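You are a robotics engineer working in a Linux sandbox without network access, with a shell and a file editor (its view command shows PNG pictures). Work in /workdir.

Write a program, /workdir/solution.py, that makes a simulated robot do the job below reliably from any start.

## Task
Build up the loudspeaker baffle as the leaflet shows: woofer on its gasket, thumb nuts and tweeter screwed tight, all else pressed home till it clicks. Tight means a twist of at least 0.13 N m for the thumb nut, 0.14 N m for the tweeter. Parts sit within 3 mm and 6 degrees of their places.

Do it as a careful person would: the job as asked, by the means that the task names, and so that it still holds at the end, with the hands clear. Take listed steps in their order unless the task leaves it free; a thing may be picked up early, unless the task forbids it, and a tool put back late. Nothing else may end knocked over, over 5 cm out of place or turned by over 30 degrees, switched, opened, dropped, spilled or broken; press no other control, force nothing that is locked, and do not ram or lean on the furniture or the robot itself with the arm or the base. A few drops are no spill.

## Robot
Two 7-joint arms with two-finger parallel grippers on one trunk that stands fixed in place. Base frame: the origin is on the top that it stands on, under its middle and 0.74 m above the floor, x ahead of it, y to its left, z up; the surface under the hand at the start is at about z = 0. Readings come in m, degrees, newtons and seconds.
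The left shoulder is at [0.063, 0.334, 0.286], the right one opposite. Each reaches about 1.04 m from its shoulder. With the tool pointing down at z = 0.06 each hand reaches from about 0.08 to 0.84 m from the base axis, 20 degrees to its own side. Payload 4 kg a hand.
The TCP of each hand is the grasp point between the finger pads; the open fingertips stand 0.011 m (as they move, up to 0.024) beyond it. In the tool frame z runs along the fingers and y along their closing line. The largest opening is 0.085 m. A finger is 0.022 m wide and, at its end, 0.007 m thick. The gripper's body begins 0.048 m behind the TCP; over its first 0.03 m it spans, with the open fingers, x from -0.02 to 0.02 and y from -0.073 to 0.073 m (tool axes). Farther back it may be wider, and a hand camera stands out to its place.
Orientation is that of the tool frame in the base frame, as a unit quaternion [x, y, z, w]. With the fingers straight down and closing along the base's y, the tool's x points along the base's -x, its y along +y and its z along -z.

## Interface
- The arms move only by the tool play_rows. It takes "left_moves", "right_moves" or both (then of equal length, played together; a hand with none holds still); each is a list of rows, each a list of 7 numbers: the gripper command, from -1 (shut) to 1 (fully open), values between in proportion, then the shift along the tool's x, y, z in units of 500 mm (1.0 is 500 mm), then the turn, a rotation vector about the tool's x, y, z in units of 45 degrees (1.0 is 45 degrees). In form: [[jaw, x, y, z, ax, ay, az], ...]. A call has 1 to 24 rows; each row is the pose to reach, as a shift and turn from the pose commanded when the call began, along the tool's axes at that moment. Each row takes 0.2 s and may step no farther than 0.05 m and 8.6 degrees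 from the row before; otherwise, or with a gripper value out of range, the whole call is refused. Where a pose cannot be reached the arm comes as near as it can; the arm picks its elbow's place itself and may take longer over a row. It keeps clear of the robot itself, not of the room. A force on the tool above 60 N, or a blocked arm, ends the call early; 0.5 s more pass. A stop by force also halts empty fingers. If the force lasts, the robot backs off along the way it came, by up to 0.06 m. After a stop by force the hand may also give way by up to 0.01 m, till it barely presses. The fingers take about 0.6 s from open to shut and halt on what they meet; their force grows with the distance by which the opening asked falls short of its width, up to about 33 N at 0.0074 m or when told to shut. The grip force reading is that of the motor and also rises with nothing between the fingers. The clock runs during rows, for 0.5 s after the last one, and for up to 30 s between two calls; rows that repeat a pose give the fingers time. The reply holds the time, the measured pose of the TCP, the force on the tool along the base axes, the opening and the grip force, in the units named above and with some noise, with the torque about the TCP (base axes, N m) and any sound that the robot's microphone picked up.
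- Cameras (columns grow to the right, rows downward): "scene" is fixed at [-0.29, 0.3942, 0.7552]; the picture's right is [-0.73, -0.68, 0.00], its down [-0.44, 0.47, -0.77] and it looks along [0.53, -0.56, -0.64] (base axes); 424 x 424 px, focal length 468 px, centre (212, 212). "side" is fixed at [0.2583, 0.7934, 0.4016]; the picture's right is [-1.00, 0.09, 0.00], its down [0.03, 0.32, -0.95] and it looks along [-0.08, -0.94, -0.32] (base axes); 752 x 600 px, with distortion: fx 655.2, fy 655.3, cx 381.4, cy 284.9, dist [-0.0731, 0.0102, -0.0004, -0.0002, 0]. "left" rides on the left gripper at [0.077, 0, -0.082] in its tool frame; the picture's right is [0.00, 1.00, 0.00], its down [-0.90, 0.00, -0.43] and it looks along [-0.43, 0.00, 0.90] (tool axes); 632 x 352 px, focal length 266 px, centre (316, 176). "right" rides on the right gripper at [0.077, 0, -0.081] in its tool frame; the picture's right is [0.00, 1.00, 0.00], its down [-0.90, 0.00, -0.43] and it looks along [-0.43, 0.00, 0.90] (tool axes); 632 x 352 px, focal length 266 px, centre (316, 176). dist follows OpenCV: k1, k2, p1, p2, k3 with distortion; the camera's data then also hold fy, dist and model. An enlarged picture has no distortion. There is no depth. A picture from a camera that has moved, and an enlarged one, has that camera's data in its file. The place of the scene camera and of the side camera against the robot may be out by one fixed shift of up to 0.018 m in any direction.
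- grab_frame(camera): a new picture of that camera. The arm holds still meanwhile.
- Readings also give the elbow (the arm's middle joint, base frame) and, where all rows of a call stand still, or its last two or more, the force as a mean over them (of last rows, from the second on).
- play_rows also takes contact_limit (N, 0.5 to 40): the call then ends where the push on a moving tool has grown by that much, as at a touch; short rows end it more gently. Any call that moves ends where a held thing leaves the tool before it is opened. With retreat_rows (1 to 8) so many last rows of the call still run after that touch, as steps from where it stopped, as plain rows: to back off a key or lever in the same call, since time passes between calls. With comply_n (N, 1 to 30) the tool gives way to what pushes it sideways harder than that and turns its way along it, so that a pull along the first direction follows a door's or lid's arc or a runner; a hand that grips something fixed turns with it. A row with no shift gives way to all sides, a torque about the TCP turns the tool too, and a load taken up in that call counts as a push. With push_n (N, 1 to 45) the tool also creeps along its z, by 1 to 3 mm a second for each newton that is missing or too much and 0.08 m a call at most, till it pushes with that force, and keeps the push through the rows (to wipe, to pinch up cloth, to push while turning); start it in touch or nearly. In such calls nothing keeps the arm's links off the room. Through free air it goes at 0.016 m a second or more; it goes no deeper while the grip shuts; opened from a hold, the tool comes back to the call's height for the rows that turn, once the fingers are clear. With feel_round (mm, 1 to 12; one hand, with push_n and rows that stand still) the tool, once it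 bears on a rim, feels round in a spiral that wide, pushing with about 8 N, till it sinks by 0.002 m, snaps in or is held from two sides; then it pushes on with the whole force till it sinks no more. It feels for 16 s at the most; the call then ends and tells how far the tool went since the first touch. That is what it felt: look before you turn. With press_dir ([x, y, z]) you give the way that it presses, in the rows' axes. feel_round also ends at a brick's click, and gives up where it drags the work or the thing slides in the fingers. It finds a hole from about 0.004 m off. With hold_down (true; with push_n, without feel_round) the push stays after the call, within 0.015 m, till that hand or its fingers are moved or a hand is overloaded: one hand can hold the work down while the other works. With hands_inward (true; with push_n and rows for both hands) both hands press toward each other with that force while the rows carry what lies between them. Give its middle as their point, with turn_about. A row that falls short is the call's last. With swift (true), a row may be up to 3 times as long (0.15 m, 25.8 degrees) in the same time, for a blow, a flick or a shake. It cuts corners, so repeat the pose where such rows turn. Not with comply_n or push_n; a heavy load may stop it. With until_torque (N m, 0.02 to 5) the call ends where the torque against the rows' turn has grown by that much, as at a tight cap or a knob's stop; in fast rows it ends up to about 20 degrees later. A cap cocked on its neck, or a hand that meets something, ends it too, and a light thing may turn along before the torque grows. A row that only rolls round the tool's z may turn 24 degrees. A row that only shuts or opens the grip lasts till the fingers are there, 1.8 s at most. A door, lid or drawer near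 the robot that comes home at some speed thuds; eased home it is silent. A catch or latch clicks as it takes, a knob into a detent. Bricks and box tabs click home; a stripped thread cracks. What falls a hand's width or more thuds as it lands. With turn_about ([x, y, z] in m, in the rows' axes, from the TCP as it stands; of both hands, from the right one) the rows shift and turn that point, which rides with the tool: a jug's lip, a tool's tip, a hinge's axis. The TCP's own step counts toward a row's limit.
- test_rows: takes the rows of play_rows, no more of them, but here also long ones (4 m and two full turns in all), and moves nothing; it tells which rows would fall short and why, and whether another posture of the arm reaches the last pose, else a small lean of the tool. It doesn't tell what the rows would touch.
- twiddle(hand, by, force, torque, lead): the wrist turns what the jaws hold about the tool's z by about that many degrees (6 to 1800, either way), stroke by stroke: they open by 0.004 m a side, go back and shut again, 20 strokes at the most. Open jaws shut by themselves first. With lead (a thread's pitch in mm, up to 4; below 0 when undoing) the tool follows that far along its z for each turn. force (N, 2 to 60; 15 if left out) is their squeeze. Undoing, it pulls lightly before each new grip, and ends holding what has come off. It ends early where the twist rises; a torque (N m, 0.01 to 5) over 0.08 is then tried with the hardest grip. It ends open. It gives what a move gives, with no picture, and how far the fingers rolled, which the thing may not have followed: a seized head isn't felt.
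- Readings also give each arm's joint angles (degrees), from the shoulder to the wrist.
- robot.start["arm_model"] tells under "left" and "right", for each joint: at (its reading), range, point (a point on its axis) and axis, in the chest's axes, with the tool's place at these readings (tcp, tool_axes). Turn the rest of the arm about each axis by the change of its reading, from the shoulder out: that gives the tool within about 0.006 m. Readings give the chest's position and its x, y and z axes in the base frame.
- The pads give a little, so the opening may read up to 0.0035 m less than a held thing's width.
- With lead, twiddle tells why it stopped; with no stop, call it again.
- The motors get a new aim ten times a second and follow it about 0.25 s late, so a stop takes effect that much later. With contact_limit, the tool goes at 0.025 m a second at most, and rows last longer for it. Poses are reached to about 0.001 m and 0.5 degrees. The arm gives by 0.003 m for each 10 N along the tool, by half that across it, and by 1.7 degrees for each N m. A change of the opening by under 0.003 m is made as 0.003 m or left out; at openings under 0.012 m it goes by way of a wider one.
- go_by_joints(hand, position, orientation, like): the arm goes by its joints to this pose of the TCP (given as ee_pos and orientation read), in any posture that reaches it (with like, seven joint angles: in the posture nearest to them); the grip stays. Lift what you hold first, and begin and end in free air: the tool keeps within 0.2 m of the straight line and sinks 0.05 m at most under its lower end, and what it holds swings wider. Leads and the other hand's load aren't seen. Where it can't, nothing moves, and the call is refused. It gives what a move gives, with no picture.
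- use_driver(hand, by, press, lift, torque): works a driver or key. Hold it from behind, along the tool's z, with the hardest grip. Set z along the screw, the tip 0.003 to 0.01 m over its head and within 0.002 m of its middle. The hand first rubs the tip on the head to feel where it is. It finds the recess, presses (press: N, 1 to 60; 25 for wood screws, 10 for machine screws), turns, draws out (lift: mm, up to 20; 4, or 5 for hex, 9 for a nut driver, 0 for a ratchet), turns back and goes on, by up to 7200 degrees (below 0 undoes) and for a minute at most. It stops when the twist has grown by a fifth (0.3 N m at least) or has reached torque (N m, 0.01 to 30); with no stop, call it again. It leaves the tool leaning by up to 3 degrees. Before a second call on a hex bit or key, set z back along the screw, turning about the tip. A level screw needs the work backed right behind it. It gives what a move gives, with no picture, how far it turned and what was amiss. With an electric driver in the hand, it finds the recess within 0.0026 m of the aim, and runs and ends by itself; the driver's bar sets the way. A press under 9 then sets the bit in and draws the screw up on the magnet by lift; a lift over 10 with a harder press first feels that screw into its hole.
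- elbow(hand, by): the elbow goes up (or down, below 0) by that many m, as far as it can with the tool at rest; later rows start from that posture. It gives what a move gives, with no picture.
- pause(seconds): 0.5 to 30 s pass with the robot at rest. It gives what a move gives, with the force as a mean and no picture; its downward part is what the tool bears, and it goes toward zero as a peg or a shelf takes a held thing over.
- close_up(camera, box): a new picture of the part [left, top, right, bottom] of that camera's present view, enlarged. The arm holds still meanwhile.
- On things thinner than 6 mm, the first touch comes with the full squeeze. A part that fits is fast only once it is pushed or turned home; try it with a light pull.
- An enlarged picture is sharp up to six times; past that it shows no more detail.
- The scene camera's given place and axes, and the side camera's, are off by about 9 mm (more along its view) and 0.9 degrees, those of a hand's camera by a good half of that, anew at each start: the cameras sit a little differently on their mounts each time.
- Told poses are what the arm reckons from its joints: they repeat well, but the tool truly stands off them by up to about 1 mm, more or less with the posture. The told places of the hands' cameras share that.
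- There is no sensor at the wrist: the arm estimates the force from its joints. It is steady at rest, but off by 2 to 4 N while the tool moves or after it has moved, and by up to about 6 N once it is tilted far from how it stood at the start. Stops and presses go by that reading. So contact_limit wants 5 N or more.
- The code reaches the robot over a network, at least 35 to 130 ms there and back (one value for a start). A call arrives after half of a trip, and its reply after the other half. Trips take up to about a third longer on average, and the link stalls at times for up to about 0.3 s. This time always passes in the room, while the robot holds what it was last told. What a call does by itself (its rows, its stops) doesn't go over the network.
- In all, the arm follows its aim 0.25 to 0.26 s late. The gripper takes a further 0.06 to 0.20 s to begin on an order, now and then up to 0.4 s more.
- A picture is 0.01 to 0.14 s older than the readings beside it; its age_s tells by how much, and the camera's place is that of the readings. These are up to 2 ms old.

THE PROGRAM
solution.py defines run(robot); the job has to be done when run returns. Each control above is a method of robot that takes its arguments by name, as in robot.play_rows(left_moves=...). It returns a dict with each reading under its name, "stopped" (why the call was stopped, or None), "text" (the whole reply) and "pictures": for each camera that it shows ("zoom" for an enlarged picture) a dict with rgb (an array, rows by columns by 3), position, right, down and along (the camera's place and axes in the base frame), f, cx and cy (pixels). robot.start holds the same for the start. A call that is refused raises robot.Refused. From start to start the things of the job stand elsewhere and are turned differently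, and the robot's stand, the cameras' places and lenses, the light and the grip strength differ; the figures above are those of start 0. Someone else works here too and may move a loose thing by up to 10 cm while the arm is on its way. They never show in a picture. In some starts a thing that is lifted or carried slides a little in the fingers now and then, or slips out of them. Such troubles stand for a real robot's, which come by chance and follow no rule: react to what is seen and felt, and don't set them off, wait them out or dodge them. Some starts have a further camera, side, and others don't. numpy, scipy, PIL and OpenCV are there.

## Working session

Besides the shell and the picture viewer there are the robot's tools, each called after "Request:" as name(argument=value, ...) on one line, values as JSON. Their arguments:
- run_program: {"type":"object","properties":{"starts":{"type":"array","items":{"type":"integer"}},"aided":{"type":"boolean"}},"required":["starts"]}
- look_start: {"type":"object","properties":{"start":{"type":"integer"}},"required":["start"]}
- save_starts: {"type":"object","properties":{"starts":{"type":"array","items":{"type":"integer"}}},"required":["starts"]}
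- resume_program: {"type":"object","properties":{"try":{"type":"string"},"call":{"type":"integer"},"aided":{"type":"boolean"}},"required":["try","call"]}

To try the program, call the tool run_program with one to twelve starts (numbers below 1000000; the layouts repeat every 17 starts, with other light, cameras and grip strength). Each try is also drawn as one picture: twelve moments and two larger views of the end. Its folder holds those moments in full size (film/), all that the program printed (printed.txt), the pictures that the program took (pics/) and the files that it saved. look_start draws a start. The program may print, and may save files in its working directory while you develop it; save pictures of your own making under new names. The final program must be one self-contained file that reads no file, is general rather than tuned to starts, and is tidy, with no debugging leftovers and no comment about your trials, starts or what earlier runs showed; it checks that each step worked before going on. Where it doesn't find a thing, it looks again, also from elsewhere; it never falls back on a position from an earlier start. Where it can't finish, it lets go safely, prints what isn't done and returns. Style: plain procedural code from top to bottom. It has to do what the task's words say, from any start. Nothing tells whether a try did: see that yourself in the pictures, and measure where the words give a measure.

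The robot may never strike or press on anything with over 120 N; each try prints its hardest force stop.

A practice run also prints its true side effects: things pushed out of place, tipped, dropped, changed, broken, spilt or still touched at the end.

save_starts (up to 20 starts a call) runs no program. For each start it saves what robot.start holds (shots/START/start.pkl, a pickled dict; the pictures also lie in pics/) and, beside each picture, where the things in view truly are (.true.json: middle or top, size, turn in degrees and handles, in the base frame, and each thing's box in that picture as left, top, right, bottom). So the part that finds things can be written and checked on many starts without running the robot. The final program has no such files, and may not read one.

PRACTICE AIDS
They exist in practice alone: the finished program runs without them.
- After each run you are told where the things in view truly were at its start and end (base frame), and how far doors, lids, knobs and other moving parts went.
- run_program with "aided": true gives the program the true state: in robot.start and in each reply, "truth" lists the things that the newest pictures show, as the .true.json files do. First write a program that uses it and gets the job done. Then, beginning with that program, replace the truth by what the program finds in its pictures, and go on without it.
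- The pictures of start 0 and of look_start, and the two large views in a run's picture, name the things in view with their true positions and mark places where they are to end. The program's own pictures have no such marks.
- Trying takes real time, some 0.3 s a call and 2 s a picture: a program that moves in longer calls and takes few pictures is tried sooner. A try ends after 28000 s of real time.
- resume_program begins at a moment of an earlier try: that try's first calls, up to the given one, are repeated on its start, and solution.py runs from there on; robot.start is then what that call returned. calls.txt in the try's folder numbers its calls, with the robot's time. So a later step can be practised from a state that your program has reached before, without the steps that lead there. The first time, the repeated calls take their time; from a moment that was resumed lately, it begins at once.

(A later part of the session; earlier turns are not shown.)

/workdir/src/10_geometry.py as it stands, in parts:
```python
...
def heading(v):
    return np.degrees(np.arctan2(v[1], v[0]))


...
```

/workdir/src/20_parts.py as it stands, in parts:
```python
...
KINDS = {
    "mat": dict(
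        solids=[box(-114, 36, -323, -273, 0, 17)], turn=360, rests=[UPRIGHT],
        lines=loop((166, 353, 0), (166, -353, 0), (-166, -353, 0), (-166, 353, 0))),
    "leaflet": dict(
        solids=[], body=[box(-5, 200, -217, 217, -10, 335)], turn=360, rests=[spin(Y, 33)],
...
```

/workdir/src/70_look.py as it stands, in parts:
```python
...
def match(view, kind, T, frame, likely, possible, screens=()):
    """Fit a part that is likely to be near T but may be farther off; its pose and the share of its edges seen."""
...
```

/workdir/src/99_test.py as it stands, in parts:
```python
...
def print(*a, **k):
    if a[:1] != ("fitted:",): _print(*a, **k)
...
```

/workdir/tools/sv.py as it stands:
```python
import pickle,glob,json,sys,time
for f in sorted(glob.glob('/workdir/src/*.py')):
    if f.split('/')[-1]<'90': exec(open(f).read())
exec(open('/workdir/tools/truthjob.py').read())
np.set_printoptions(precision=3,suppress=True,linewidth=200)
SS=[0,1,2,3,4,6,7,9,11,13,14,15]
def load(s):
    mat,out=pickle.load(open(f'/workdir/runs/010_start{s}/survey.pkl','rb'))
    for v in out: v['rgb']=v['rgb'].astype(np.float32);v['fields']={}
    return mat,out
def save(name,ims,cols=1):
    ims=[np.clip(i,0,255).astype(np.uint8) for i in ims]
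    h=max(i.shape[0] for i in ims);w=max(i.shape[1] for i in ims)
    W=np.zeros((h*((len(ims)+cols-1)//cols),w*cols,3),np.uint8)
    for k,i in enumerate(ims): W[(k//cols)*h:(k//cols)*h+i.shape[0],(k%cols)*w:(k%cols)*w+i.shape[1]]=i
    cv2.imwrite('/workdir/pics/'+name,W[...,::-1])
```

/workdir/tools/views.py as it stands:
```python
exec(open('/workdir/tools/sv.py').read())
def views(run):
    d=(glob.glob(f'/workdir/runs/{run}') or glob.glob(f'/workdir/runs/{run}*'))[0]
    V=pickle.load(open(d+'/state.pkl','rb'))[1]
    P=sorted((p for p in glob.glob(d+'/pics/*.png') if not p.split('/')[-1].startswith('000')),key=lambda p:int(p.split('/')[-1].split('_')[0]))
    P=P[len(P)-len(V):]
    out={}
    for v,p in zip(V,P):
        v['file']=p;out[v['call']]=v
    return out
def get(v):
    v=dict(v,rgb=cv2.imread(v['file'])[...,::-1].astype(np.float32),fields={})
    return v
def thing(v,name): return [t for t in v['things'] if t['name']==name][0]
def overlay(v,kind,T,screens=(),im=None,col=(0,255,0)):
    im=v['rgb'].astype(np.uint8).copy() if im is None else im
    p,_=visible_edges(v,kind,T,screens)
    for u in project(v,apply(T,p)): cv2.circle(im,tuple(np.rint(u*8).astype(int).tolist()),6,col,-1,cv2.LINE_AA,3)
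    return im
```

Request:
run_program(starts=[36,41,42,43,44,45,46,47,48,49,50,51])

```text
start 36: the program ran to its end; ended at 1982 s after 730 calls; force stops 0; side effects: none; picture: runs/025_start36/film.png
truly, at the start (base frame, m): loudspeaker baffle middle [0.372, -0.29, 0.018], turned -90.0 degrees; woofer gasket middle [0.297, -0.035, 0.01], turned 90.0 degrees; woofer middle [0.462, -0.02, 0.026], turned -90.0 degrees; thumb nut middle [0.107, -0.211, 0.007], turned -10.0 degrees; thumb nut middle [0.246, -0.429, 0.007], turned 97.0 degrees; thumb nut middle [0.177, -0.341, 0.007], turned 135.0 degrees; thumb nut middle [0.216, -0.178, 0.007], turned -1.0 degrees; tweeter middle [0.482, -0.588, 0.018], turned -90.0 degrees; port tube middle [0.496, -0.48, 0.017], turned -97.0 degrees; port tube middle [0.577, -0.569, 0.017], turned -40.0 degrees; crossover board middle [0.321, -0.516, 0.013], turned -88.0 degrees; large coil middle [0.084, -0.558, 0.01], turned 140.0 degrees; small coil middle [0.195, -0.403, 0.01], turned -1.0 degrees; bass capacitor middle [0.108, -0.46, 0.007], turned -40.0 degrees; treble capacitor middle [0.181, -0.472, 0.005], turned -23.0 degrees; ceramic resistor middle [0.425, -0.621, 0.005], turned -101.0 degrees
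truly, at the end (base frame, m): loudspeaker baffle middle [0.369, -0.291, 0.018], turned -90.0 degrees; woofer gasket middle [0.37, -0.212, 0.019], turned 91.0 degrees; woofer middle [0.368, -0.211, 0.047], turned -90.0 degrees; thumb nut middle [0.416, -0.259, 0.031], turned -73.0 degrees; thumb nut middle [0.321, -0.259, 0.031], turned 45.0 degrees; thumb nut middle [0.416, -0.164, 0.031], turned 142.0 degrees; thumb nut middle [0.321, -0.164, 0.031], turned -16.0 degrees; tweeter middle [0.369, -0.321, 0.024], turned -58.0 degrees; port tube middle [0.433, -0.321, 0.046], turned 89.0 degrees; port tube middle [0.569, -0.58, 0.016], turned -120.0 degrees; crossover board middle [0.369, -0.409, 0.031], turned -90.0 degrees; large coil middle [0.319, -0.406, 0.04], turned -145.0 degrees; small coil middle [0.421, -0.406, 0.04], turned 74.0 degrees; bass capacitor middle [0.352, -0.41, 0.039], turned -90.0 degrees; treble capacitor middle [0.371, -0.409, 0.036], turned -90.0 degrees; ceramic resistor middle [0.39, -0.409, 0.034], turned -90.0 degrees
not done: tube - no way to take the tube

start 41: the program ran to its end; ended at 2124 s after 842 calls; force stops 0; side effects: none; picture: runs/025_start41/film.png
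truly, at the start (base frame, m): loudspeaker baffle middle [0.372, -0.09, 0.018], turned -90.0 degrees; woofer gasket middle [0.29, 0.165, 0.01], turned 91.0 degrees; woofer middle [0.462, 0.184, 0.026], turned -86.0 degrees; thumb nut middle [0.233, 0.021, 0.007], turned -132.0 degrees; thumb nut middle [0.136, -0.142, 0.007], turned 33.0 degrees; thumb nut middle [0.125, -0.055, 0.007], turned 57.0 degrees; thumb nut middle [0.212, -0.433, 0.007], turned -11.0 degrees; tweeter middle [0.579, -0.373, 0.018], turned -123.0 degrees; port tube middle [0.467, -0.308, 0.017], turned 122.0 degrees; port tube middle [0.206, -0.094, 0.017], turned 104.0 degrees; crossover board middle [0.322, -0.299, 0.013], turned -90.0 degrees; large coil middle [0.118, 0.021, 0.01], turned 178.0 degrees; small coil middle [0.118, -0.256, 0.01], turned -154.0 degrees; bass capacitor middle [0.509, -0.197, 0.007], turned 89.0 degrees; treble capacitor middle [0.337, -0.46, 0.005], turned 35.0 degrees; ceramic resistor middle [0.199, -0.229, 0.005], turned -57.0 degrees
truly, at the end (base frame, m): loudspeaker baffle middle [0.371, -0.089, 0.018], turned -90.0 degrees; woofer gasket middle [0.372, -0.009, 0.019], turned 75.0 degrees; woofer middle [0.371, -0.009, 0.047], turned -91.0 degrees; thumb nut middle [0.325, 0.039, 0.031], turned -141.0 degrees; thumb nut middle [0.419, -0.056, 0.031], turned 48.0 degrees; thumb nut middle [0.419, 0.038, 0.031], turned 77.0 degrees; thumb nut middle [0.324, -0.056, 0.031], turned -50.0 degrees; tweeter middle [0.371, -0.119, 0.024], turned -76.0 degrees; port tube middle [0.435, -0.119, 0.046], turned 38.0 degrees; port tube middle [0.307, -0.118, 0.046], turned -76.0 degrees; crossover board middle [0.37, -0.207, 0.031], turned -90.0 degrees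; large coil middle [0.32, -0.203, 0.04], turned 178.0 degrees; small coil middle [0.422, -0.204, 0.04], turned -64.0 degrees; bass capacitor middle [0.353, -0.207, 0.039], turned 90.0 degrees; treble capacitor middle [0.372, -0.207, 0.036], turned -90.0 degrees; ceramic resistor middle [0.391, -0.207, 0.034], turned 90.0 degrees

start 42: the program ran to its end; ended at 2029 s after 861 calls; force stops 0; side effects: none; picture: runs/025_start42/film.png
truly, at the start (base frame, m): loudspeaker baffle middle [0.372, -0.19, 0.018], turned -90.0 degrees; woofer gasket middle [0.297, 0.065, 0.01], turned 90.0 degrees; woofer middle [0.464, 0.074, 0.026], turned -93.0 degrees; thumb nut middle [0.122, -0.273, 0.007], turned 12.0 degrees; thumb nut middle [0.497, -0.082, 0.007], turned -118.0 degrees; thumb nut middle [0.141, -0.089, 0.007], turned -163.0 degrees; thumb nut middle [0.226, -0.059, 0.007], turned -19.0 degrees; tweeter middle [0.468, -0.466, 0.018], turned -81.0 degrees; port tube middle [0.494, -0.368, 0.017], turned -97.0 degrees; port tube middle [0.582, -0.487, 0.017], turned 159.0 degrees; crossover board middle [0.288, -0.416, 0.013], turned -90.0 degrees; large coil middle [0.222, -0.273, 0.01], turned 120.0 degrees; small coil middle [0.121, -0.206, 0.01], turned -5.0 degrees; bass capacitor middle [0.239, -0.345, 0.007], turned 121.0 degrees; treble capacitor middle [0.098, -0.441, 0.005], turned 105.0 degrees; ceramic resistor middle [0.505, -0.278, 0.005], turned -73.0 degrees
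truly, at the end (base frame, m): loudspeaker baffle middle [0.375, -0.188, 0.018], turned -92.0 degrees; woofer gasket middle [0.379, -0.108, 0.019], turned 89.0 degrees; woofer middle [0.378, -0.108, 0.047], turned -92.0 degrees; thumb nut middle [0.329, -0.154, 0.031], turned 103.0 degrees; thumb nut middle [0.333, -0.059, 0.031], turned -127.0 degrees; thumb nut middle [0.428, -0.063, 0.031], turned 171.0 degrees; thumb nut middle [0.424, -0.157, 0.031], turned -41.0 degrees; tweeter middle [0.374, -0.218, 0.024], turned -83.0 degrees; port tube middle [0.438, -0.221, 0.046], turned 132.0 degrees; port tube middle [0.31, -0.215, 0.046], turned 51.0 degrees; crossover board middle [0.37, -0.306, 0.031], turned -93.0 degrees; large coil middle [0.32, -0.301, 0.04], turned 132.0 degrees; small coil middle [0.422, -0.305, 0.04], turned 22.0 degrees; bass capacitor middle [0.353, -0.305, 0.039], turned 87.0 degrees; treble capacitor middle [0.372, -0.306, 0.036], turned -93.0 degrees; ceramic resistor middle [0.391, -0.307, 0.034], turned -93.0 degrees

start 43: the program ran to its end; ended at 2127 s after 860 calls; force stops 0; side effects: none; picture: runs/025_start43/film.png
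truly, at the start (base frame, m): loudspeaker baffle middle [0.377, -0.094, 0.018], turned -90.0 degrees; woofer gasket middle [0.297, 0.165, 0.01], turned 90.0 degrees; woofer middle [0.469, 0.148, 0.026], turned -90.0 degrees; thumb nut middle [0.152, -0.008, 0.007], turned -56.0 degrees; thumb nut middle [0.249, -0.002, 0.007], turned -133.0 degrees; thumb nut middle [0.172, 0.045, 0.007], turned 144.0 degrees; thumb nut middle [0.51, -0.004, 0.007], turned 15.0 degrees; tweeter middle [0.482, -0.388, 0.018], turned -90.0 degrees; port tube middle [0.596, -0.36, 0.017], turned 62.0 degrees; port tube middle [0.179, -0.082, 0.017], turned 149.0 degrees; crossover board middle [0.43, -0.316, 0.013], turned -91.0 degrees; large coil middle [0.089, -0.207, 0.01], turned 85.0 degrees; small coil middle [0.214, -0.243, 0.01], turned -175.0 degrees; bass capacitor middle [0.168, -0.161, 0.007], turned 24.0 degrees; treble capacitor middle [0.394, -0.443, 0.005], turned -55.0 degrees; ceramic resistor middle [0.469, -0.435, 0.005], turned 19.0 degrees
truly, at the end (base frame, m): loudspeaker baffle middle [0.371, -0.086, 0.018], turned -105.0 degrees; woofer gasket middle [0.393, -0.012, 0.019], turned 61.0 degrees; woofer middle [0.391, -0.009, 0.047], turned -106.0 degrees; thumb nut middle [0.45, 0.024, 0.031], turned -53.0 degrees; thumb nut middle [0.359, 0.049, 0.031], turned 131.0 degrees; thumb nut middle [0.334, -0.042, 0.031], turned 78.0 degrees; thumb nut middle [0.425, -0.067, 0.031], turned -19.0 degrees; tweeter middle [0.363, -0.115, 0.024], turned -45.0 degrees; port tube middle [0.301, -0.098, 0.046], turned 157.0 degrees; port tube middle [0.424, -0.132, 0.046], turned -10.0 degrees; crossover board middle [0.339, -0.2, 0.031], turned -105.0 degrees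; large coil middle [0.292, -0.184, 0.04], turned 65.0 degrees; small coil middle [0.39, -0.211, 0.04], turned -161.0 degrees; bass capacitor middle [0.323, -0.196, 0.039], turned 75.0 degrees; treble capacitor middle [0.341, -0.201, 0.036], turned 75.0 degrees; ceramic resistor middle [0.36, -0.206, 0.034], turned 75.0 degrees

start 44: the program ran to its end; ended at 1867 s after 749 calls; force stops 0; side effects: none; picture: runs/025_start44/film.png
truly, at the start (base frame, m): loudspeaker baffle middle [0.372, -0.09, 0.018], turned -90.0 degrees; woofer gasket middle [0.297, 0.165, 0.01], turned 90.0 degrees; woofer middle [0.457, 0.165, 0.026], turned -90.0 degrees; thumb nut middle [0.126, 0.109, 0.007], turned -126.0 degrees; thumb nut middle [0.13, -0.191, 0.007], turned -82.0 degrees; thumb nut middle [0.179, 0.016, 0.007], turned -177.0 degrees; thumb nut middle [0.49, -0.165, 0.007], turned -10.0 degrees; tweeter middle [0.471, -0.418, 0.018], turned -100.0 degrees; port tube middle [0.559, -0.352, 0.017], turned 146.0 degrees; port tube middle [0.468, -0.311, 0.017], turned 135.0 degrees; crossover board middle [0.319, -0.318, 0.013], turned -89.0 degrees; large coil middle [0.203, -0.039, 0.01], turned -123.0 degrees; small coil middle [0.112, -0.099, 0.01], turned -62.0 degrees; bass capacitor middle [0.201, -0.211, 0.007], turned 18.0 degrees; treble capacitor middle [0.492, -0.238, 0.005], turned 96.0 degrees; ceramic resistor middle [0.643, -0.39, 0.005], turned -65.0 degrees
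truly, at the end (base frame, m): loudspeaker baffle middle [0.371, -0.089, 0.018], turned -93.0 degrees; woofer gasket middle [0.375, -0.01, 0.019], turned 75.0 degrees; woofer middle [0.375, -0.008, 0.047], turned -93.0 degrees; thumb nut middle [0.42, -0.058, 0.031], turned 165.0 degrees; thumb nut middle [0.424, 0.036, 0.031], turned -67.0 degrees; thumb nut middle [0.33, 0.041, 0.031], turned 140.0 degrees; thumb nut middle [0.325, -0.054, 0.031], turned -13.0 degrees; tweeter middle [0.37, -0.119, 0.024], turned -56.0 degrees; port tube middle [0.434, -0.122, 0.046], turned -78.0 degrees; port tube middle [0.306, -0.116, 0.046], turned 77.0 degrees; crossover board middle [0.366, -0.207, 0.031], turned -93.0 degrees; large coil middle [0.316, -0.201, 0.04], turned -125.0 degrees; small coil middle [0.418, -0.206, 0.04], turned -35.0 degrees; bass capacitor middle [0.349, -0.206, 0.039], turned -93.0 degrees; treble capacitor middle [0.368, -0.207, 0.036], turned 87.0 degrees; ceramic resistor middle [0.387, -0.208, 0.034], turned 87.0 degrees

start 45: the program ran to its end; ended at 1871 s after 753 calls; force stops 0; side effects: none; picture: runs/025_start45/film.png
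truly, at the start (base frame, m): loudspeaker baffle middle [0.372, -0.09, 0.018], turned -90.0 degrees; woofer gasket middle [0.201, 0.165, 0.01], turned 94.0 degrees; woofer middle [0.466, 0.174, 0.026], turned -91.0 degrees; thumb nut middle [0.25, -0.047, 0.007], turned -129.0 degrees; thumb nut middle [0.213, -0.11, 0.007], turned -78.0 degrees; thumb nut middle [0.159, -0.114, 0.007], turned 87.0 degrees; thumb nut middle [0.495, 0.059, 0.007], turned -6.0 degrees; tweeter middle [0.568, -0.403, 0.018], turned 156.0 degrees; port tube middle [0.509, -0.292, 0.017], turned -90.0 degrees; port tube middle [0.448, -0.287, 0.04], turned -78.0 degrees; crossover board middle [0.227, -0.239, 0.013], turned -176.0 degrees; large coil middle [0.107, -0.066, 0.01], turned 59.0 degrees; small coil middle [0.13, -0.276, 0.01], turned -86.0 degrees; bass capacitor middle [0.165, -0.389, 0.007], turned 39.0 degrees; treble capacitor middle [0.457, -0.406, 0.005], turned -72.0 degrees; ceramic resistor middle [0.342, -0.294, 0.005], turned 158.0 degrees
truly, at the end (base frame, m): loudspeaker baffle middle [0.371, -0.087, 0.018], turned -91.0 degrees; woofer gasket middle [0.373, -0.007, 0.019], turned 63.0 degrees; woofer middle [0.372, -0.007, 0.047], turned -91.0 degrees; thumb nut middle [0.324, -0.054, 0.031], turned -167.0 degrees; thumb nut middle [0.421, 0.039, 0.031], turned -72.0 degrees; thumb nut middle [0.326, 0.041, 0.031], turned 81.0 degrees; thumb nut middle [0.419, -0.056, 0.031], turned -39.0 degrees; tweeter middle [0.37, -0.117, 0.024], turned -174.0 degrees; port tube middle [0.306, -0.116, 0.046], turned 135.0 degrees; port tube middle [0.434, -0.118, 0.046], turned -49.0 degrees; crossover board middle [0.369, -0.205, 0.031], turned -91.0 degrees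; large coil middle [0.319, -0.201, 0.04], turned 73.0 degrees; small coil middle [0.421, -0.203, 0.04], turned 33.0 degrees; bass capacitor middle [0.352, -0.205, 0.039], turned 89.0 degrees; treble capacitor middle [0.371, -0.206, 0.036], turned 89.0 degrees; ceramic resistor middle [0.39, -0.206, 0.034], turned 89.0 degrees

start 46: the program ran to its end; ended at 1830 s after 761 calls; force stops 0; side effects: none; picture: runs/025_start46/film.png
truly, at the start (base frame, m): loudspeaker baffle middle [0.372, -0.09, 0.018], turned -90.0 degrees; woofer gasket middle [0.297, 0.165, 0.01], turned 90.0 degrees; woofer middle [0.464, 0.178, 0.026], turned -93.0 degrees; thumb nut middle [0.209, -0.154, 0.007], turned 84.0 degrees; thumb nut middle [0.175, 0.075, 0.007], turned 125.0 degrees; thumb nut middle [0.52, 0.056, 0.007], turned -134.0 degrees; thumb nut middle [0.225, -0.008, 0.007], turned 148.0 degrees; tweeter middle [0.44, -0.313, 0.018], turned 45.0 degrees; port tube middle [0.616, -0.448, 0.017], turned -115.0 degrees; port tube middle [0.495, -0.168, 0.017], turned 82.0 degrees; crossover board middle [0.304, -0.303, 0.013], turned -92.0 degrees; large coil middle [0.155, -0.147, 0.01], turned 59.0 degrees; small coil middle [0.24, -0.068, 0.01], turned -48.0 degrees; bass capacitor middle [0.588, -0.367, 0.007], turned -66.0 degrees; treble capacitor middle [0.494, -0.381, 0.005], turned 5.0 degrees; ceramic resistor middle [0.44, -0.443, 0.005], turned 36.0 degrees
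truly, at the end (base frame, m): loudspeaker baffle middle [0.371, -0.087, 0.018], turned -91.0 degrees; woofer gasket middle [0.374, -0.007, 0.019], turned 75.0 degrees; woofer middle [0.372, -0.007, 0.047], turned -91.0 degrees; thumb nut middle [0.419, -0.055, 0.031], turned 78.0 degrees; thumb nut middle [0.42, 0.04, 0.031], turned 57.0 degrees; thumb nut middle [0.324, -0.054, 0.031], turned 159.0 degrees; thumb nut middle [0.326, 0.041, 0.031], turned 139.0 degrees; tweeter middle [0.371, -0.117, 0.024], turned 74.0 degrees; port tube middle [0.307, -0.116, 0.046], turned 159.0 degrees; port tube middle [0.435, -0.118, 0.046], turned -150.0 degrees; crossover board middle [0.37, -0.205, 0.031], turned -91.0 degrees; large coil middle [0.32, -0.202, 0.04], turned 73.0 degrees; small coil middle [0.422, -0.203, 0.04], turned -34.0 degrees; bass capacitor middle [0.353, -0.205, 0.039], turned -91.0 degrees; treble capacitor middle [0.372, -0.205, 0.036], turned 89.0 degrees; ceramic resistor middle [0.391, -0.206, 0.034], turned 89.0 degrees

start 47: the program ran to its end; ended at 1972 s after 835 calls; force stops 0; side effects: none; picture: runs/025_start47/film.png
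truly, at the start (base frame, m): loudspeaker baffle middle [0.372, -0.09, 0.018], turned -90.0 degrees; woofer gasket middle [0.297, 0.165, 0.01], turned 90.0 degrees; woofer middle [0.465, 0.176, 0.026], turned -97.0 degrees; thumb nut middle [0.188, -0.231, 0.007], turned -175.0 degrees; thumb nut middle [0.103, -0.047, 0.007], turned 67.0 degrees; thumb nut middle [0.252, -0.148, 0.007], turned -42.0 degrees; thumb nut middle [0.492, -0.076, 0.007], turned 94.0 degrees; tweeter middle [0.626, -0.388, 0.018], turned -128.0 degrees; port tube middle [0.504, -0.393, 0.017], turned 11.0 degrees; port tube middle [0.495, -0.316, 0.017], turned 27.0 degrees; crossover board middle [0.342, -0.299, 0.013], turned -87.0 degrees; large coil middle [0.173, -0.328, 0.01], turned 106.0 degrees; small coil middle [0.225, 0.012, 0.01], turned 124.0 degrees; bass capacitor middle [0.131, -0.182, 0.007], turned -17.0 degrees; treble capacitor middle [0.419, -0.461, 0.005], turned 24.0 degrees; ceramic resistor middle [0.24, -0.207, 0.005], turned 136.0 degrees
truly, at the end (base frame, m): loudspeaker baffle middle [0.371, -0.091, 0.018], turned -92.0 degrees; woofer gasket middle [0.376, -0.011, 0.019], turned 74.0 degrees; woofer middle [0.373, -0.011, 0.047], turned -92.0 degrees; thumb nut middle [0.328, 0.037, 0.031], turned -165.0 degrees; thumb nut middle [0.325, -0.057, 0.031], turned -19.0 degrees; thumb nut middle [0.422, 0.034, 0.031], turned -71.0 degrees; thumb nut middle [0.42, -0.06, 0.031], turned 62.0 degrees; tweeter middle [0.37, -0.121, 0.024], turned -83.0 degrees; port tube middle [0.306, -0.12, 0.046], turned 164.0 degrees; port tube middle [0.434, -0.123, 0.046], turned 126.0 degrees; crossover board middle [0.368, -0.209, 0.031], turned -92.0 degrees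; large coil middle [0.318, -0.205, 0.04], turned 119.0 degrees; small coil middle [0.42, -0.208, 0.04], turned 77.0 degrees; bass capacitor middle [0.351, -0.209, 0.039], turned 88.0 degrees; treble capacitor middle [0.37, -0.21, 0.036], turned 88.0 degrees; ceramic resistor middle [0.389, -0.21, 0.034], turned 88.0 degrees

start 48: the program ran to its end; ended at 1947 s after 795 calls; force stops 0; side effects: none; picture: runs/025_start48/film.png
truly, at the start (base frame, m): loudspeaker baffle middle [0.372, -0.09, 0.018], turned -90.0 degrees; woofer gasket middle [0.297, 0.165, 0.01], turned 90.0 degrees; woofer middle [0.457, 0.165, 0.026], turned -90.0 degrees; thumb nut middle [0.191, -0.119, 0.007], turned 91.0 degrees; thumb nut middle [0.122, -0.141, 0.007], turned -41.0 degrees; thumb nut middle [0.206, -0.202, 0.007], turned 138.0 degrees; thumb nut middle [0.192, -0.042, 0.007], turned -113.0 degrees; tweeter middle [0.587, -0.348, 0.018], turned -132.0 degrees; port tube middle [0.601, -0.459, 0.017], turned -170.0 degrees; port tube middle [0.48, -0.332, 0.017], turned -52.0 degrees; crossover board middle [0.31, -0.308, 0.013], turned -90.0 degrees; large coil middle [0.144, -0.37, 0.01], turned -88.0 degrees; small coil middle [0.509, -0.057, 0.01], turned -40.0 degrees; bass capacitor middle [0.1, -0.25, 0.007], turned 143.0 degrees; treble capacitor middle [0.421, -0.366, 0.005], turned -167.0 degrees; ceramic resistor middle [0.501, -0.421, 0.005], turned 151.0 degrees
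truly, at the end (base frame, m): loudspeaker baffle middle [0.37, -0.09, 0.018], turned -91.0 degrees; woofer gasket middle [0.373, -0.012, 0.019], turned 74.0 degrees; woofer middle [0.372, -0.01, 0.047], turned -91.0 degrees; thumb nut middle [0.324, -0.057, 0.031], turned 101.0 degrees; thumb nut middle [0.42, 0.036, 0.031], turned -24.0 degrees; thumb nut middle [0.325, 0.038, 0.031], turned 133.0 degrees; thumb nut middle [0.418, -0.059, 0.031], turned -167.0 degrees; tweeter middle [0.37, -0.12, 0.024], turned -103.0 degrees; port tube middle [0.306, -0.119, 0.046], turned 157.0 degrees; port tube middle [0.434, -0.122, 0.046], turned 148.0 degrees; crossover board middle [0.368, -0.208, 0.031], turned -91.0 degrees; large coil middle [0.318, -0.204, 0.04], turned 61.0 degrees; small coil middle [0.42, -0.206, 0.04], turned -50.0 degrees; bass capacitor middle [0.351, -0.208, 0.039], turned 89.0 degrees; treble capacitor middle [0.37, -0.209, 0.036], turned 89.0 degrees; ceramic resistor middle [0.389, -0.209, 0.034], turned 89.0 degrees

start 49: the program ran to its end; ended at 1842 s after 735 calls; force stops 0; side effects: none; picture: runs/025_start49/film.png
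truly, at the start (base frame, m): loudspeaker baffle middle [0.372, -0.09, 0.018], turned -90.0 degrees; woofer gasket middle [0.297, 0.165, 0.01], turned 90.0 degrees; woofer middle [0.467, 0.187, 0.026], turned -88.0 degrees; thumb nut middle [0.172, 0.181, 0.007], turned -30.0 degrees; thumb nut middle [0.076, 0.011, 0.007], turned 115.0 degrees; thumb nut middle [0.236, -0.176, 0.007], turned 35.0 degrees; thumb nut middle [0.493, -0.11, 0.007], turned 105.0 degrees; tweeter middle [0.621, -0.399, 0.018], turned -98.0 degrees; port tube middle [0.486, -0.408, 0.017], turned -3.0 degrees; port tube middle [0.322, -0.293, 0.017], turned 0.0 degrees; crossover board middle [0.173, -0.034, 0.013], turned 161.0 degrees; large coil middle [0.143, -0.367, 0.01], turned -150.0 degrees; small coil middle [0.182, -0.24, 0.01], turned 52.0 degrees; bass capacitor middle [0.455, -0.284, 0.007], turned -84.0 degrees; treble capacitor middle [0.223, -0.298, 0.005], turned -11.0 degrees; ceramic resistor middle [0.201, -0.418, 0.005], turned -84.0 degrees
truly, at the end (base frame, m): loudspeaker baffle middle [0.37, -0.091, 0.018], turned -90.0 degrees; woofer gasket middle [0.371, -0.012, 0.019], turned 75.0 degrees; woofer middle [0.37, -0.01, 0.047], turned -90.0 degrees; thumb nut middle [0.417, -0.058, 0.031], turned -95.0 degrees; thumb nut middle [0.323, -0.058, 0.031], turned 15.0 degrees; thumb nut middle [0.418, 0.037, 0.031], turned 45.0 degrees; thumb nut middle [0.323, 0.037, 0.031], turned 80.0 degrees; tweeter middle [0.37, -0.121, 0.024], turned -52.0 degrees; port tube middle [0.306, -0.12, 0.046], turned -75.0 degrees; port tube middle [0.434, -0.121, 0.046], turned 145.0 degrees; crossover board middle [0.369, -0.209, 0.031], turned -90.0 degrees; large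 coil middle [0.319, -0.205, 0.04], turned -105.0 degrees; small coil middle [0.421, -0.206, 0.04], turned 66.0 degrees; bass capacitor middle [0.352, -0.209, 0.039], turned 90.0 degrees; treble capacitor middle [0.371, -0.208, 0.036], turned -90.0 degrees; ceramic resistor middle [0.39, -0.209, 0.034], turned 90.0 degrees

start 50: the program ran to its end; ended at 1745 s after 719 calls; force stops 0; side effects: none; picture: runs/025_start50/film.png
truly, at the start (base frame, m): loudspeaker baffle middle [0.372, -0.04, 0.018], turned -90.0 degrees; woofer gasket middle [0.297, 0.215, 0.01], turned 90.0 degrees; woofer middle [0.457, 0.215, 0.026], turned -90.0 degrees; thumb nut middle [0.513, -0.03, 0.007], turned 81.0 degrees; thumb nut middle [0.223, 0.026, 0.007], turned -150.0 degrees; thumb nut middle [0.236, -0.082, 0.007], turned -39.0 degrees; thumb nut middle [0.513, -0.147, 0.007], turned 36.0 degrees; tweeter middle [0.494, -0.342, 0.018], turned -84.0 degrees; port tube middle [0.471, -0.258, 0.017], turned 111.0 degrees; port tube middle [0.652, -0.329, 0.017], turned 35.0 degrees; crossover board middle [0.33, -0.249, 0.013], turned 85.0 degrees; large coil middle [0.505, 0.022, 0.01], turned 138.0 degrees; small coil middle [0.206, 0.081, 0.01], turned 142.0 degrees; bass capacitor middle [0.398, -0.406, 0.007], turned -161.0 degrees; treble capacitor middle [0.155, -0.255, 0.005], turned 5.0 degrees; ceramic resistor middle [0.281, -0.387, 0.005], turned -3.0 degrees
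truly, at the end (base frame, m): loudspeaker baffle middle [0.368, -0.04, 0.018], turned -91.0 degrees; woofer gasket middle [0.37, 0.04, 0.019], turned 74.0 degrees; woofer middle [0.369, 0.041, 0.047], turned -91.0 degrees; thumb nut middle [0.321, -0.006, 0.031], turned 30.0 degrees; thumb nut middle [0.323, 0.088, 0.031], turned -157.0 degrees; thumb nut middle [0.416, -0.008, 0.031], turned -41.0 degrees; thumb nut middle [0.417, 0.087, 0.031], turned 22.0 degrees; tweeter middle [0.367, -0.07, 0.024], turned -39.0 degrees; port tube middle [0.431, -0.071, 0.046], turned -90.0 degrees; port tube middle [0.303, -0.069, 0.046], turned -145.0 degrees; crossover board middle [0.366, -0.158, 0.031], turned -91.0 degrees; large coil middle [0.316, -0.154, 0.04], turned 107.0 degrees; small coil middle [0.418, -0.156, 0.04], turned 96.0 degrees; bass capacitor middle [0.349, -0.157, 0.039], turned -91.0 degrees; treble capacitor middle [0.368, -0.158, 0.036], turned 89.0 degrees; ceramic resistor middle [0.387, -0.158, 0.034], turned 89.0 degrees

start 51: the program ran to its end; ended at 1915 s after 726 calls; force stops 0; side effects: none; picture: runs/025_start51/film.png
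truly, at the start (base frame, m): loudspeaker baffle middle [0.389, -0.099, 0.018], turned -92.0 degrees; woofer gasket middle [0.276, 0.164, 0.01], turned 106.0 degrees; woofer middle [0.464, 0.182, 0.026], turned -84.0 degrees; thumb nut middle [0.098, 0.074, 0.007], turned -100.0 degrees; thumb nut middle [0.235, 0.023, 0.007], turned -71.0 degrees; thumb nut middle [0.076, 0.018, 0.007], turned 120.0 degrees; thumb nut middle [0.248, -0.22, 0.007], turned -125.0 degrees; tweeter middle [0.352, -0.319, 0.018], turned 106.0 degrees; port tube middle [0.627, -0.408, 0.017], turned -38.0 degrees; port tube middle [0.467, -0.329, 0.017], turned -117.0 degrees; crossover board middle [0.125, -0.101, 0.013], turned 178.0 degrees; large coil middle [0.183, -0.363, 0.01], turned -122.0 degrees; small coil middle [0.155, -0.238, 0.01], turned 109.0 degrees; bass capacitor middle [0.243, -0.167, 0.007], turned 90.0 degrees; treble capacitor middle [0.238, -0.113, 0.005], turned 32.0 degrees; ceramic resistor middle [0.259, -0.323, 0.005], turned -180.0 degrees
truly, at the end (base frame, m): loudspeaker baffle middle [0.389, -0.101, 0.018], turned -90.0 degrees; woofer gasket middle [0.39, -0.022, 0.019], turned 105.0 degrees; woofer middle [0.389, -0.021, 0.047], turned -90.0 degrees; thumb nut middle [0.437, 0.026, 0.031], turned -173.0 degrees; thumb nut middle [0.342, 0.026, 0.031], turned -111.0 degrees; thumb nut middle [0.342, -0.069, 0.031], turned 16.0 degrees; thumb nut middle [0.436, -0.069, 0.031], turned -120.0 degrees; tweeter middle [0.389, -0.131, 0.024], turned 135.0 degrees; port tube middle [0.325, -0.131, 0.046], turned 129.0 degrees; port tube middle [0.453, -0.132, 0.046], turned 148.0 degrees; crossover board middle [0.388, -0.219, 0.031], turned -90.0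 degrees; large coil middle [0.338, -0.216, 0.04], turned -152.0 degrees; small coil middle [0.44, -0.217, 0.04], turned 120.0 degrees; bass capacitor middle [0.371, -0.22, 0.039], turned 90.0 degrees; treble capacitor middle [0.39, -0.22, 0.036], turned 90.0 degrees; ceramic resistor middle [0.409, -0.22, 0.034], turned 90.0 degrees
```

```bash
cd /workdir; for s in 36 41 42 43 44 45 46 47 48 49 50 51; do echo "--- $s"; grep -E "^(=== STEP|TROUBLE|EXAMINE|MOVED|REFOUND|FAILED)" runs/025_start$s/log.txt | awk '/^=== STEP/{s=$3" "$4; next}{print s": "$0}' | cut -c1-150; done
```

```text
--- 36
14 tube: TROUBLE the hand met something
14 tube: REFOUND baffle [-0.1, -0.7, 0.2, 0.0, 0.0, 0.7]
14 tube: REFOUND leaflet [-49.0, 104.9, -31.9, 15.8, -0.0, -24.3]
14 tube: TROUBLE the hand met something
14 tube: REFOUND baffle [-0.2, -0.9, 0.0, 0.0, 0.0, 0.0]
14 tube: REFOUND leaflet [-24.4, -15.4, -15.9, 0.2, -0.0, -0.3]
14 tube: TROUBLE the part is not where it was
14 tube: EXAMINE 672 tube 0.68 [570, -578, 18] t93 s0 None 63s
14 tube: TROUBLE the hand met something
14 tube: REFOUND baffle [0.5, -0.4, 0.0, 0.0, 0.0, -0.1]
14 tube: REFOUND leaflet [100.9, -148.2, 65.5, -27.4, -0.0, 42.1]
14 tube: TROUBLE no way to take the tube
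14 tube: EXAMINE 698 tube 0.78 [569, -579, 15] t93 s0 None 63s
14 tube: TROUBLE no way to take the tube
14 tube: EXAMINE 708 tube 0.79 [569, -579, 15] t93 s14 None 78s
14 tube: TROUBLE no way to take the tube
14 tube: EXAMINE 718 tube 0.78 [569, -579, 15] t92 s22 None 58s
14 tube: TROUBLE no way to take the tube
14 tube: EXAMINE 728 tube 0.79 [569, -579, 15] t93 s0 None 48s
14 tube: TROUBLE no way to take the tube
14 tube: FAILED no way to take the tube
--- 41
8 treble: TROUBLE the part is not on its place
8 treble: MOVED ['tube']
8 treble: EXAMINE 406 tube 0.32 [343, -32, 18] t93 s0 None 58s
8 treble: EXAMINE 410 tube 0.37 [178, -516, 21] t81 s12 None 74s
8 treble: EXAMINE 414 tube 0.62 [518, -392, 18] t92 s22 None 88s
8 treble: EXAMINE 418 treble capacitor 0.80 [374, -208, 45] t179 s1 None 69s
13 tube: TROUBLE the fingers met something
13 tube: REFOUND baffle [0.5, 0.6, -0.5, 0.0, 0.0, 0.3]
13 tube: REFOUND leaflet [-0.2, -0.4, -0.2, -0.0, -0.0, 0.0]
extra : REFOUND baffle [0.3, 0.9, -0.0, 0.0, 0.0, -0.0]
extra : REFOUND leaflet [0.1, 2.0, 0.1, 0.0, -0.0, -0.0]
--- 42
4 nut: TROUBLE the part is not where it was
4 nut: EXAMINE 208 nut 0.90 [106, -133, 7] t0 s0 None 22s
4 nut: TROUBLE the hand was stopped as it drew back
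4 nut: EXAMINE 235 nut 0.92 [105, -134, 7] t0 s0 None 18s
5 nut: TROUBLE no way leads there
10 bass: TROUBLE no way leads there
14 tube: TROUBLE the hand fell short
extra : REFOUND baffle [1.6, 0.8, 0.1, 0.0, 0.0, -0.1]
extra : REFOUND leaflet [0.0, -0.5, 0.0, 0.0, -0.0, -0.1]
--- 43
4 nut: TROUBLE its place is not seen
4 nut: REFOUND baffle [-10.4, -2.1, -0.0, 0.0, 0.0, -10.0]
4 nut: REFOUND leaflet [-0.4, -0.3, -0.3, 0.0, -0.0, -0.0]
11 large: TROUBLE the hand was stopped as it drew back
11 large: EXAMINE 635 large coil 0.80 [93, -197, 10] t0 s0 None 21s
13 tube: TROUBLE the part is not where it was
13 tube: EXAMINE 736 tube 0.61 [444, 165, 18] t93 s0 None 48s
extra : REFOUND baffle [-3.6, 2.1, 0.0, 0.0, 0.0, -0.1]
extra : REFOUND leaflet [0.4, -0.3, 0.3, -0.1, 0.0, 0.1]
--- 44
14 tube: TROUBLE the part is not where it was
14 tube: EXAMINE 685 tube 0.73 [475, -339, 17] t91 s23 None 86s
extra : REFOUND baffle [-3.2, 0.0, -0.0, 0.0, 0.0, -0.0]
extra : REFOUND leaflet [-0.2, 0.0, -0.1, 0.0, 0.0, -0.0]
--- 45
1 woofer: TROUBLE the part is not where it was
1 woofer: EXAMINE 87 woofer 0.78 [371, 183, 26] t0 s0 None 79s
6 tweeter: TROUBLE the part is not where it was
6 tweeter: EXAMINE 305 tweeter 0.72 [570, -419, 18] t0 s0 None 47s
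6 tweeter: TROUBLE the fingers met something
6 tweeter: REFOUND baffle [0.7, -1.1, -0.3, 0.0, 0.0, 0.1]
6 tweeter: REFOUND leaflet [-31.3, -72.7, -20.4, -8.0, -0.0, 12.4]
extra : REFOUND baffle [-0.2, 0.1, -0.0, 0.0, 0.0, 0.2]
extra : REFOUND leaflet [0.1, 0.2, 0.0, 0.1, 0.0, -0.1]
--- 46
7 board: TROUBLE the part is not where it was
7 board: EXAMINE 351 board 0.98 [358, -325, 13] t0 s0 None 8s
extra : REFOUND baffle [0.7, 3.5, 0.0, 0.0, 0.0, 0.5]
extra : REFOUND leaflet [-0.3, -0.1, -0.2, 0.0, -0.0, -0.1]
--- 47
0 gasket: TROUBLE the hand was stopped as it drew back
0 gasket: EXAMINE 72 gasket 0.99 [299, 165, 9] t0 s0 None 6s
4 nut: TROUBLE the part is not seen in the fingers
extra : REFOUND baffle [2.2, -2.7, -0.0, 0.0, 0.0, 1.1]
extra : REFOUND leaflet [2.3, -1.4, 1.5, -0.6, 0.0, 0.9]
--- 48
5 nut: TROUBLE the fingers did not get the part
5 nut: EXAMINE 264 nut 0.85 [114, -65, 7] t0 s0 None 18s
14 tube: TROUBLE the part is not where it was
14 tube: EXAMINE 725 tube 0.72 [187, -54, 15] t91 s22 None 96s
extra : REFOUND baffle [-0.5, 2.3, 0.0, 0.0, 0.0, 0.7]
extra : REFOUND leaflet [-8.2, 40.8, -5.3, 2.7, -0.0, -4.2]
--- 49
extra : REFOUND baffle [-0.1, 0.4, -0.2, 0.0, 0.0, 0.1]
extra : REFOUND leaflet [4.6, -6.5, 3.0, -0.8, 0.0, 1.2]
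--- 50
extra : REFOUND baffle [1.2, 0.1, 0.0, 0.0, 0.0, 0.0]
extra : REFOUND leaflet [-0.4, -0.3, -0.3, -0.0, -0.0, 0.0]
--- 51
2 nut: TROUBLE the part is not where it was
2 nut: EXAMINE 117 nut 0.89 [166, 3, 7] t0 s0 None 10s
6 tweeter: TROUBLE the hand was stopped as it drew back
6 tweeter: EXAMINE 330 tweeter 0.69 [361, -319, 18] t0 s0 None 41s
extra : REFOUND baffle [0.7, -0.7, -0.0, 0.0, 0.0, 0.2]
extra : REFOUND leaflet [4.2, -6.4, 2.7, -0.9, -0.0, 1.4]
```

View /workdir/runs/025_start36/film.png

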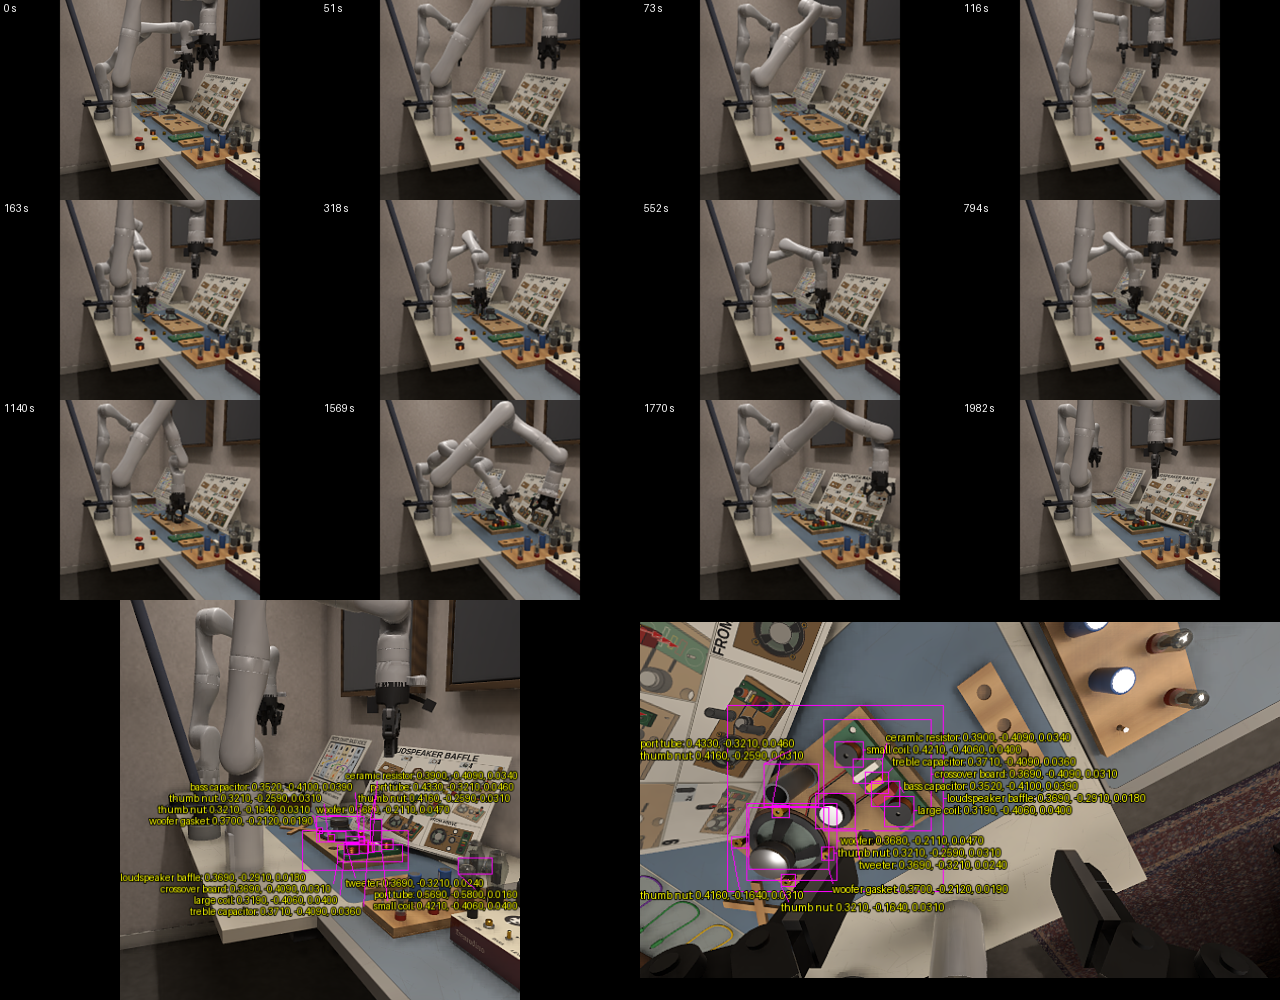

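```bash
cd /workdir && cat > /tmp/t2.py <<'E'
exec(open('/workdir/tools/views.py').read())
import re
ims=[]
for st in (36,45,48):
    V=views(f'025_start{st}/'); ks=sorted(V)
    L=open(f'/workdir/runs/025_start{st}/log.txt').read().split('\n')
    calls=[ks[5]]
    for i,l in enumerate(L):
        if l.startswith('REFOUND leaflet'):
            j=i
            while not re.match(r'\d+ ',L[j]): j-=1
            calls.append(int(L[j].split()[0]))
    for c in calls:
        v=get(V[c]); nxt=[k for k in ks if k>c]
        im=v['rgb'].astype(np.uint8).copy()
        if [t for t in v['things'] if t['name']=='leaflet']: overlay(v,KINDS['leaflet'],thing(v,'leaflet')['pose'],im=im,col=(255,0,0))
        if nxt:
            T=thing(V[nxt[0]],'leaflet')['pose']; overlay(v,KINDS['leaflet'],T,im=im); print(st,c,(T[:3,3]*1000).round(),heading(T[:3,1]).round(1))
        cv2.putText(im,f'{st} {c}',(5,20),0,0.7,(255,255,0),2)
        ims.append(im)
save('leaf025.png',ims,3)
E
python /tmp/t2.py; python tools/lg.py 025_start36 14 | cut -c1-230 | head -90
```

```text
36 14 [ 546. -288.    0.] 91.7
36 640 [ 485. -184.    0.] 62.7
36 658 [ 452. -185.    0.] 62.4
36 687 [ 490. -372.    0.] 112.6
45 14 [ 550. -115.    0.] 89.2
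45 324 [ 512. -187.    0.] 104.0
48 14 [548. -21.   0.] 90.4

STEP 14 tube real 2976: PLAN tube r detour 5.9 -3 -3 [546.0, -542.0, 19.0]; TROUBLE the hand met something; REFOUND baffle [-0.1, -0.7, 0.2, 0.0, 0.0, 0.7]; REFOUND leaflet [-49.0, 104.9, -31.9, 15.8, -0.0, -24.3]; PLAN tube r det
```

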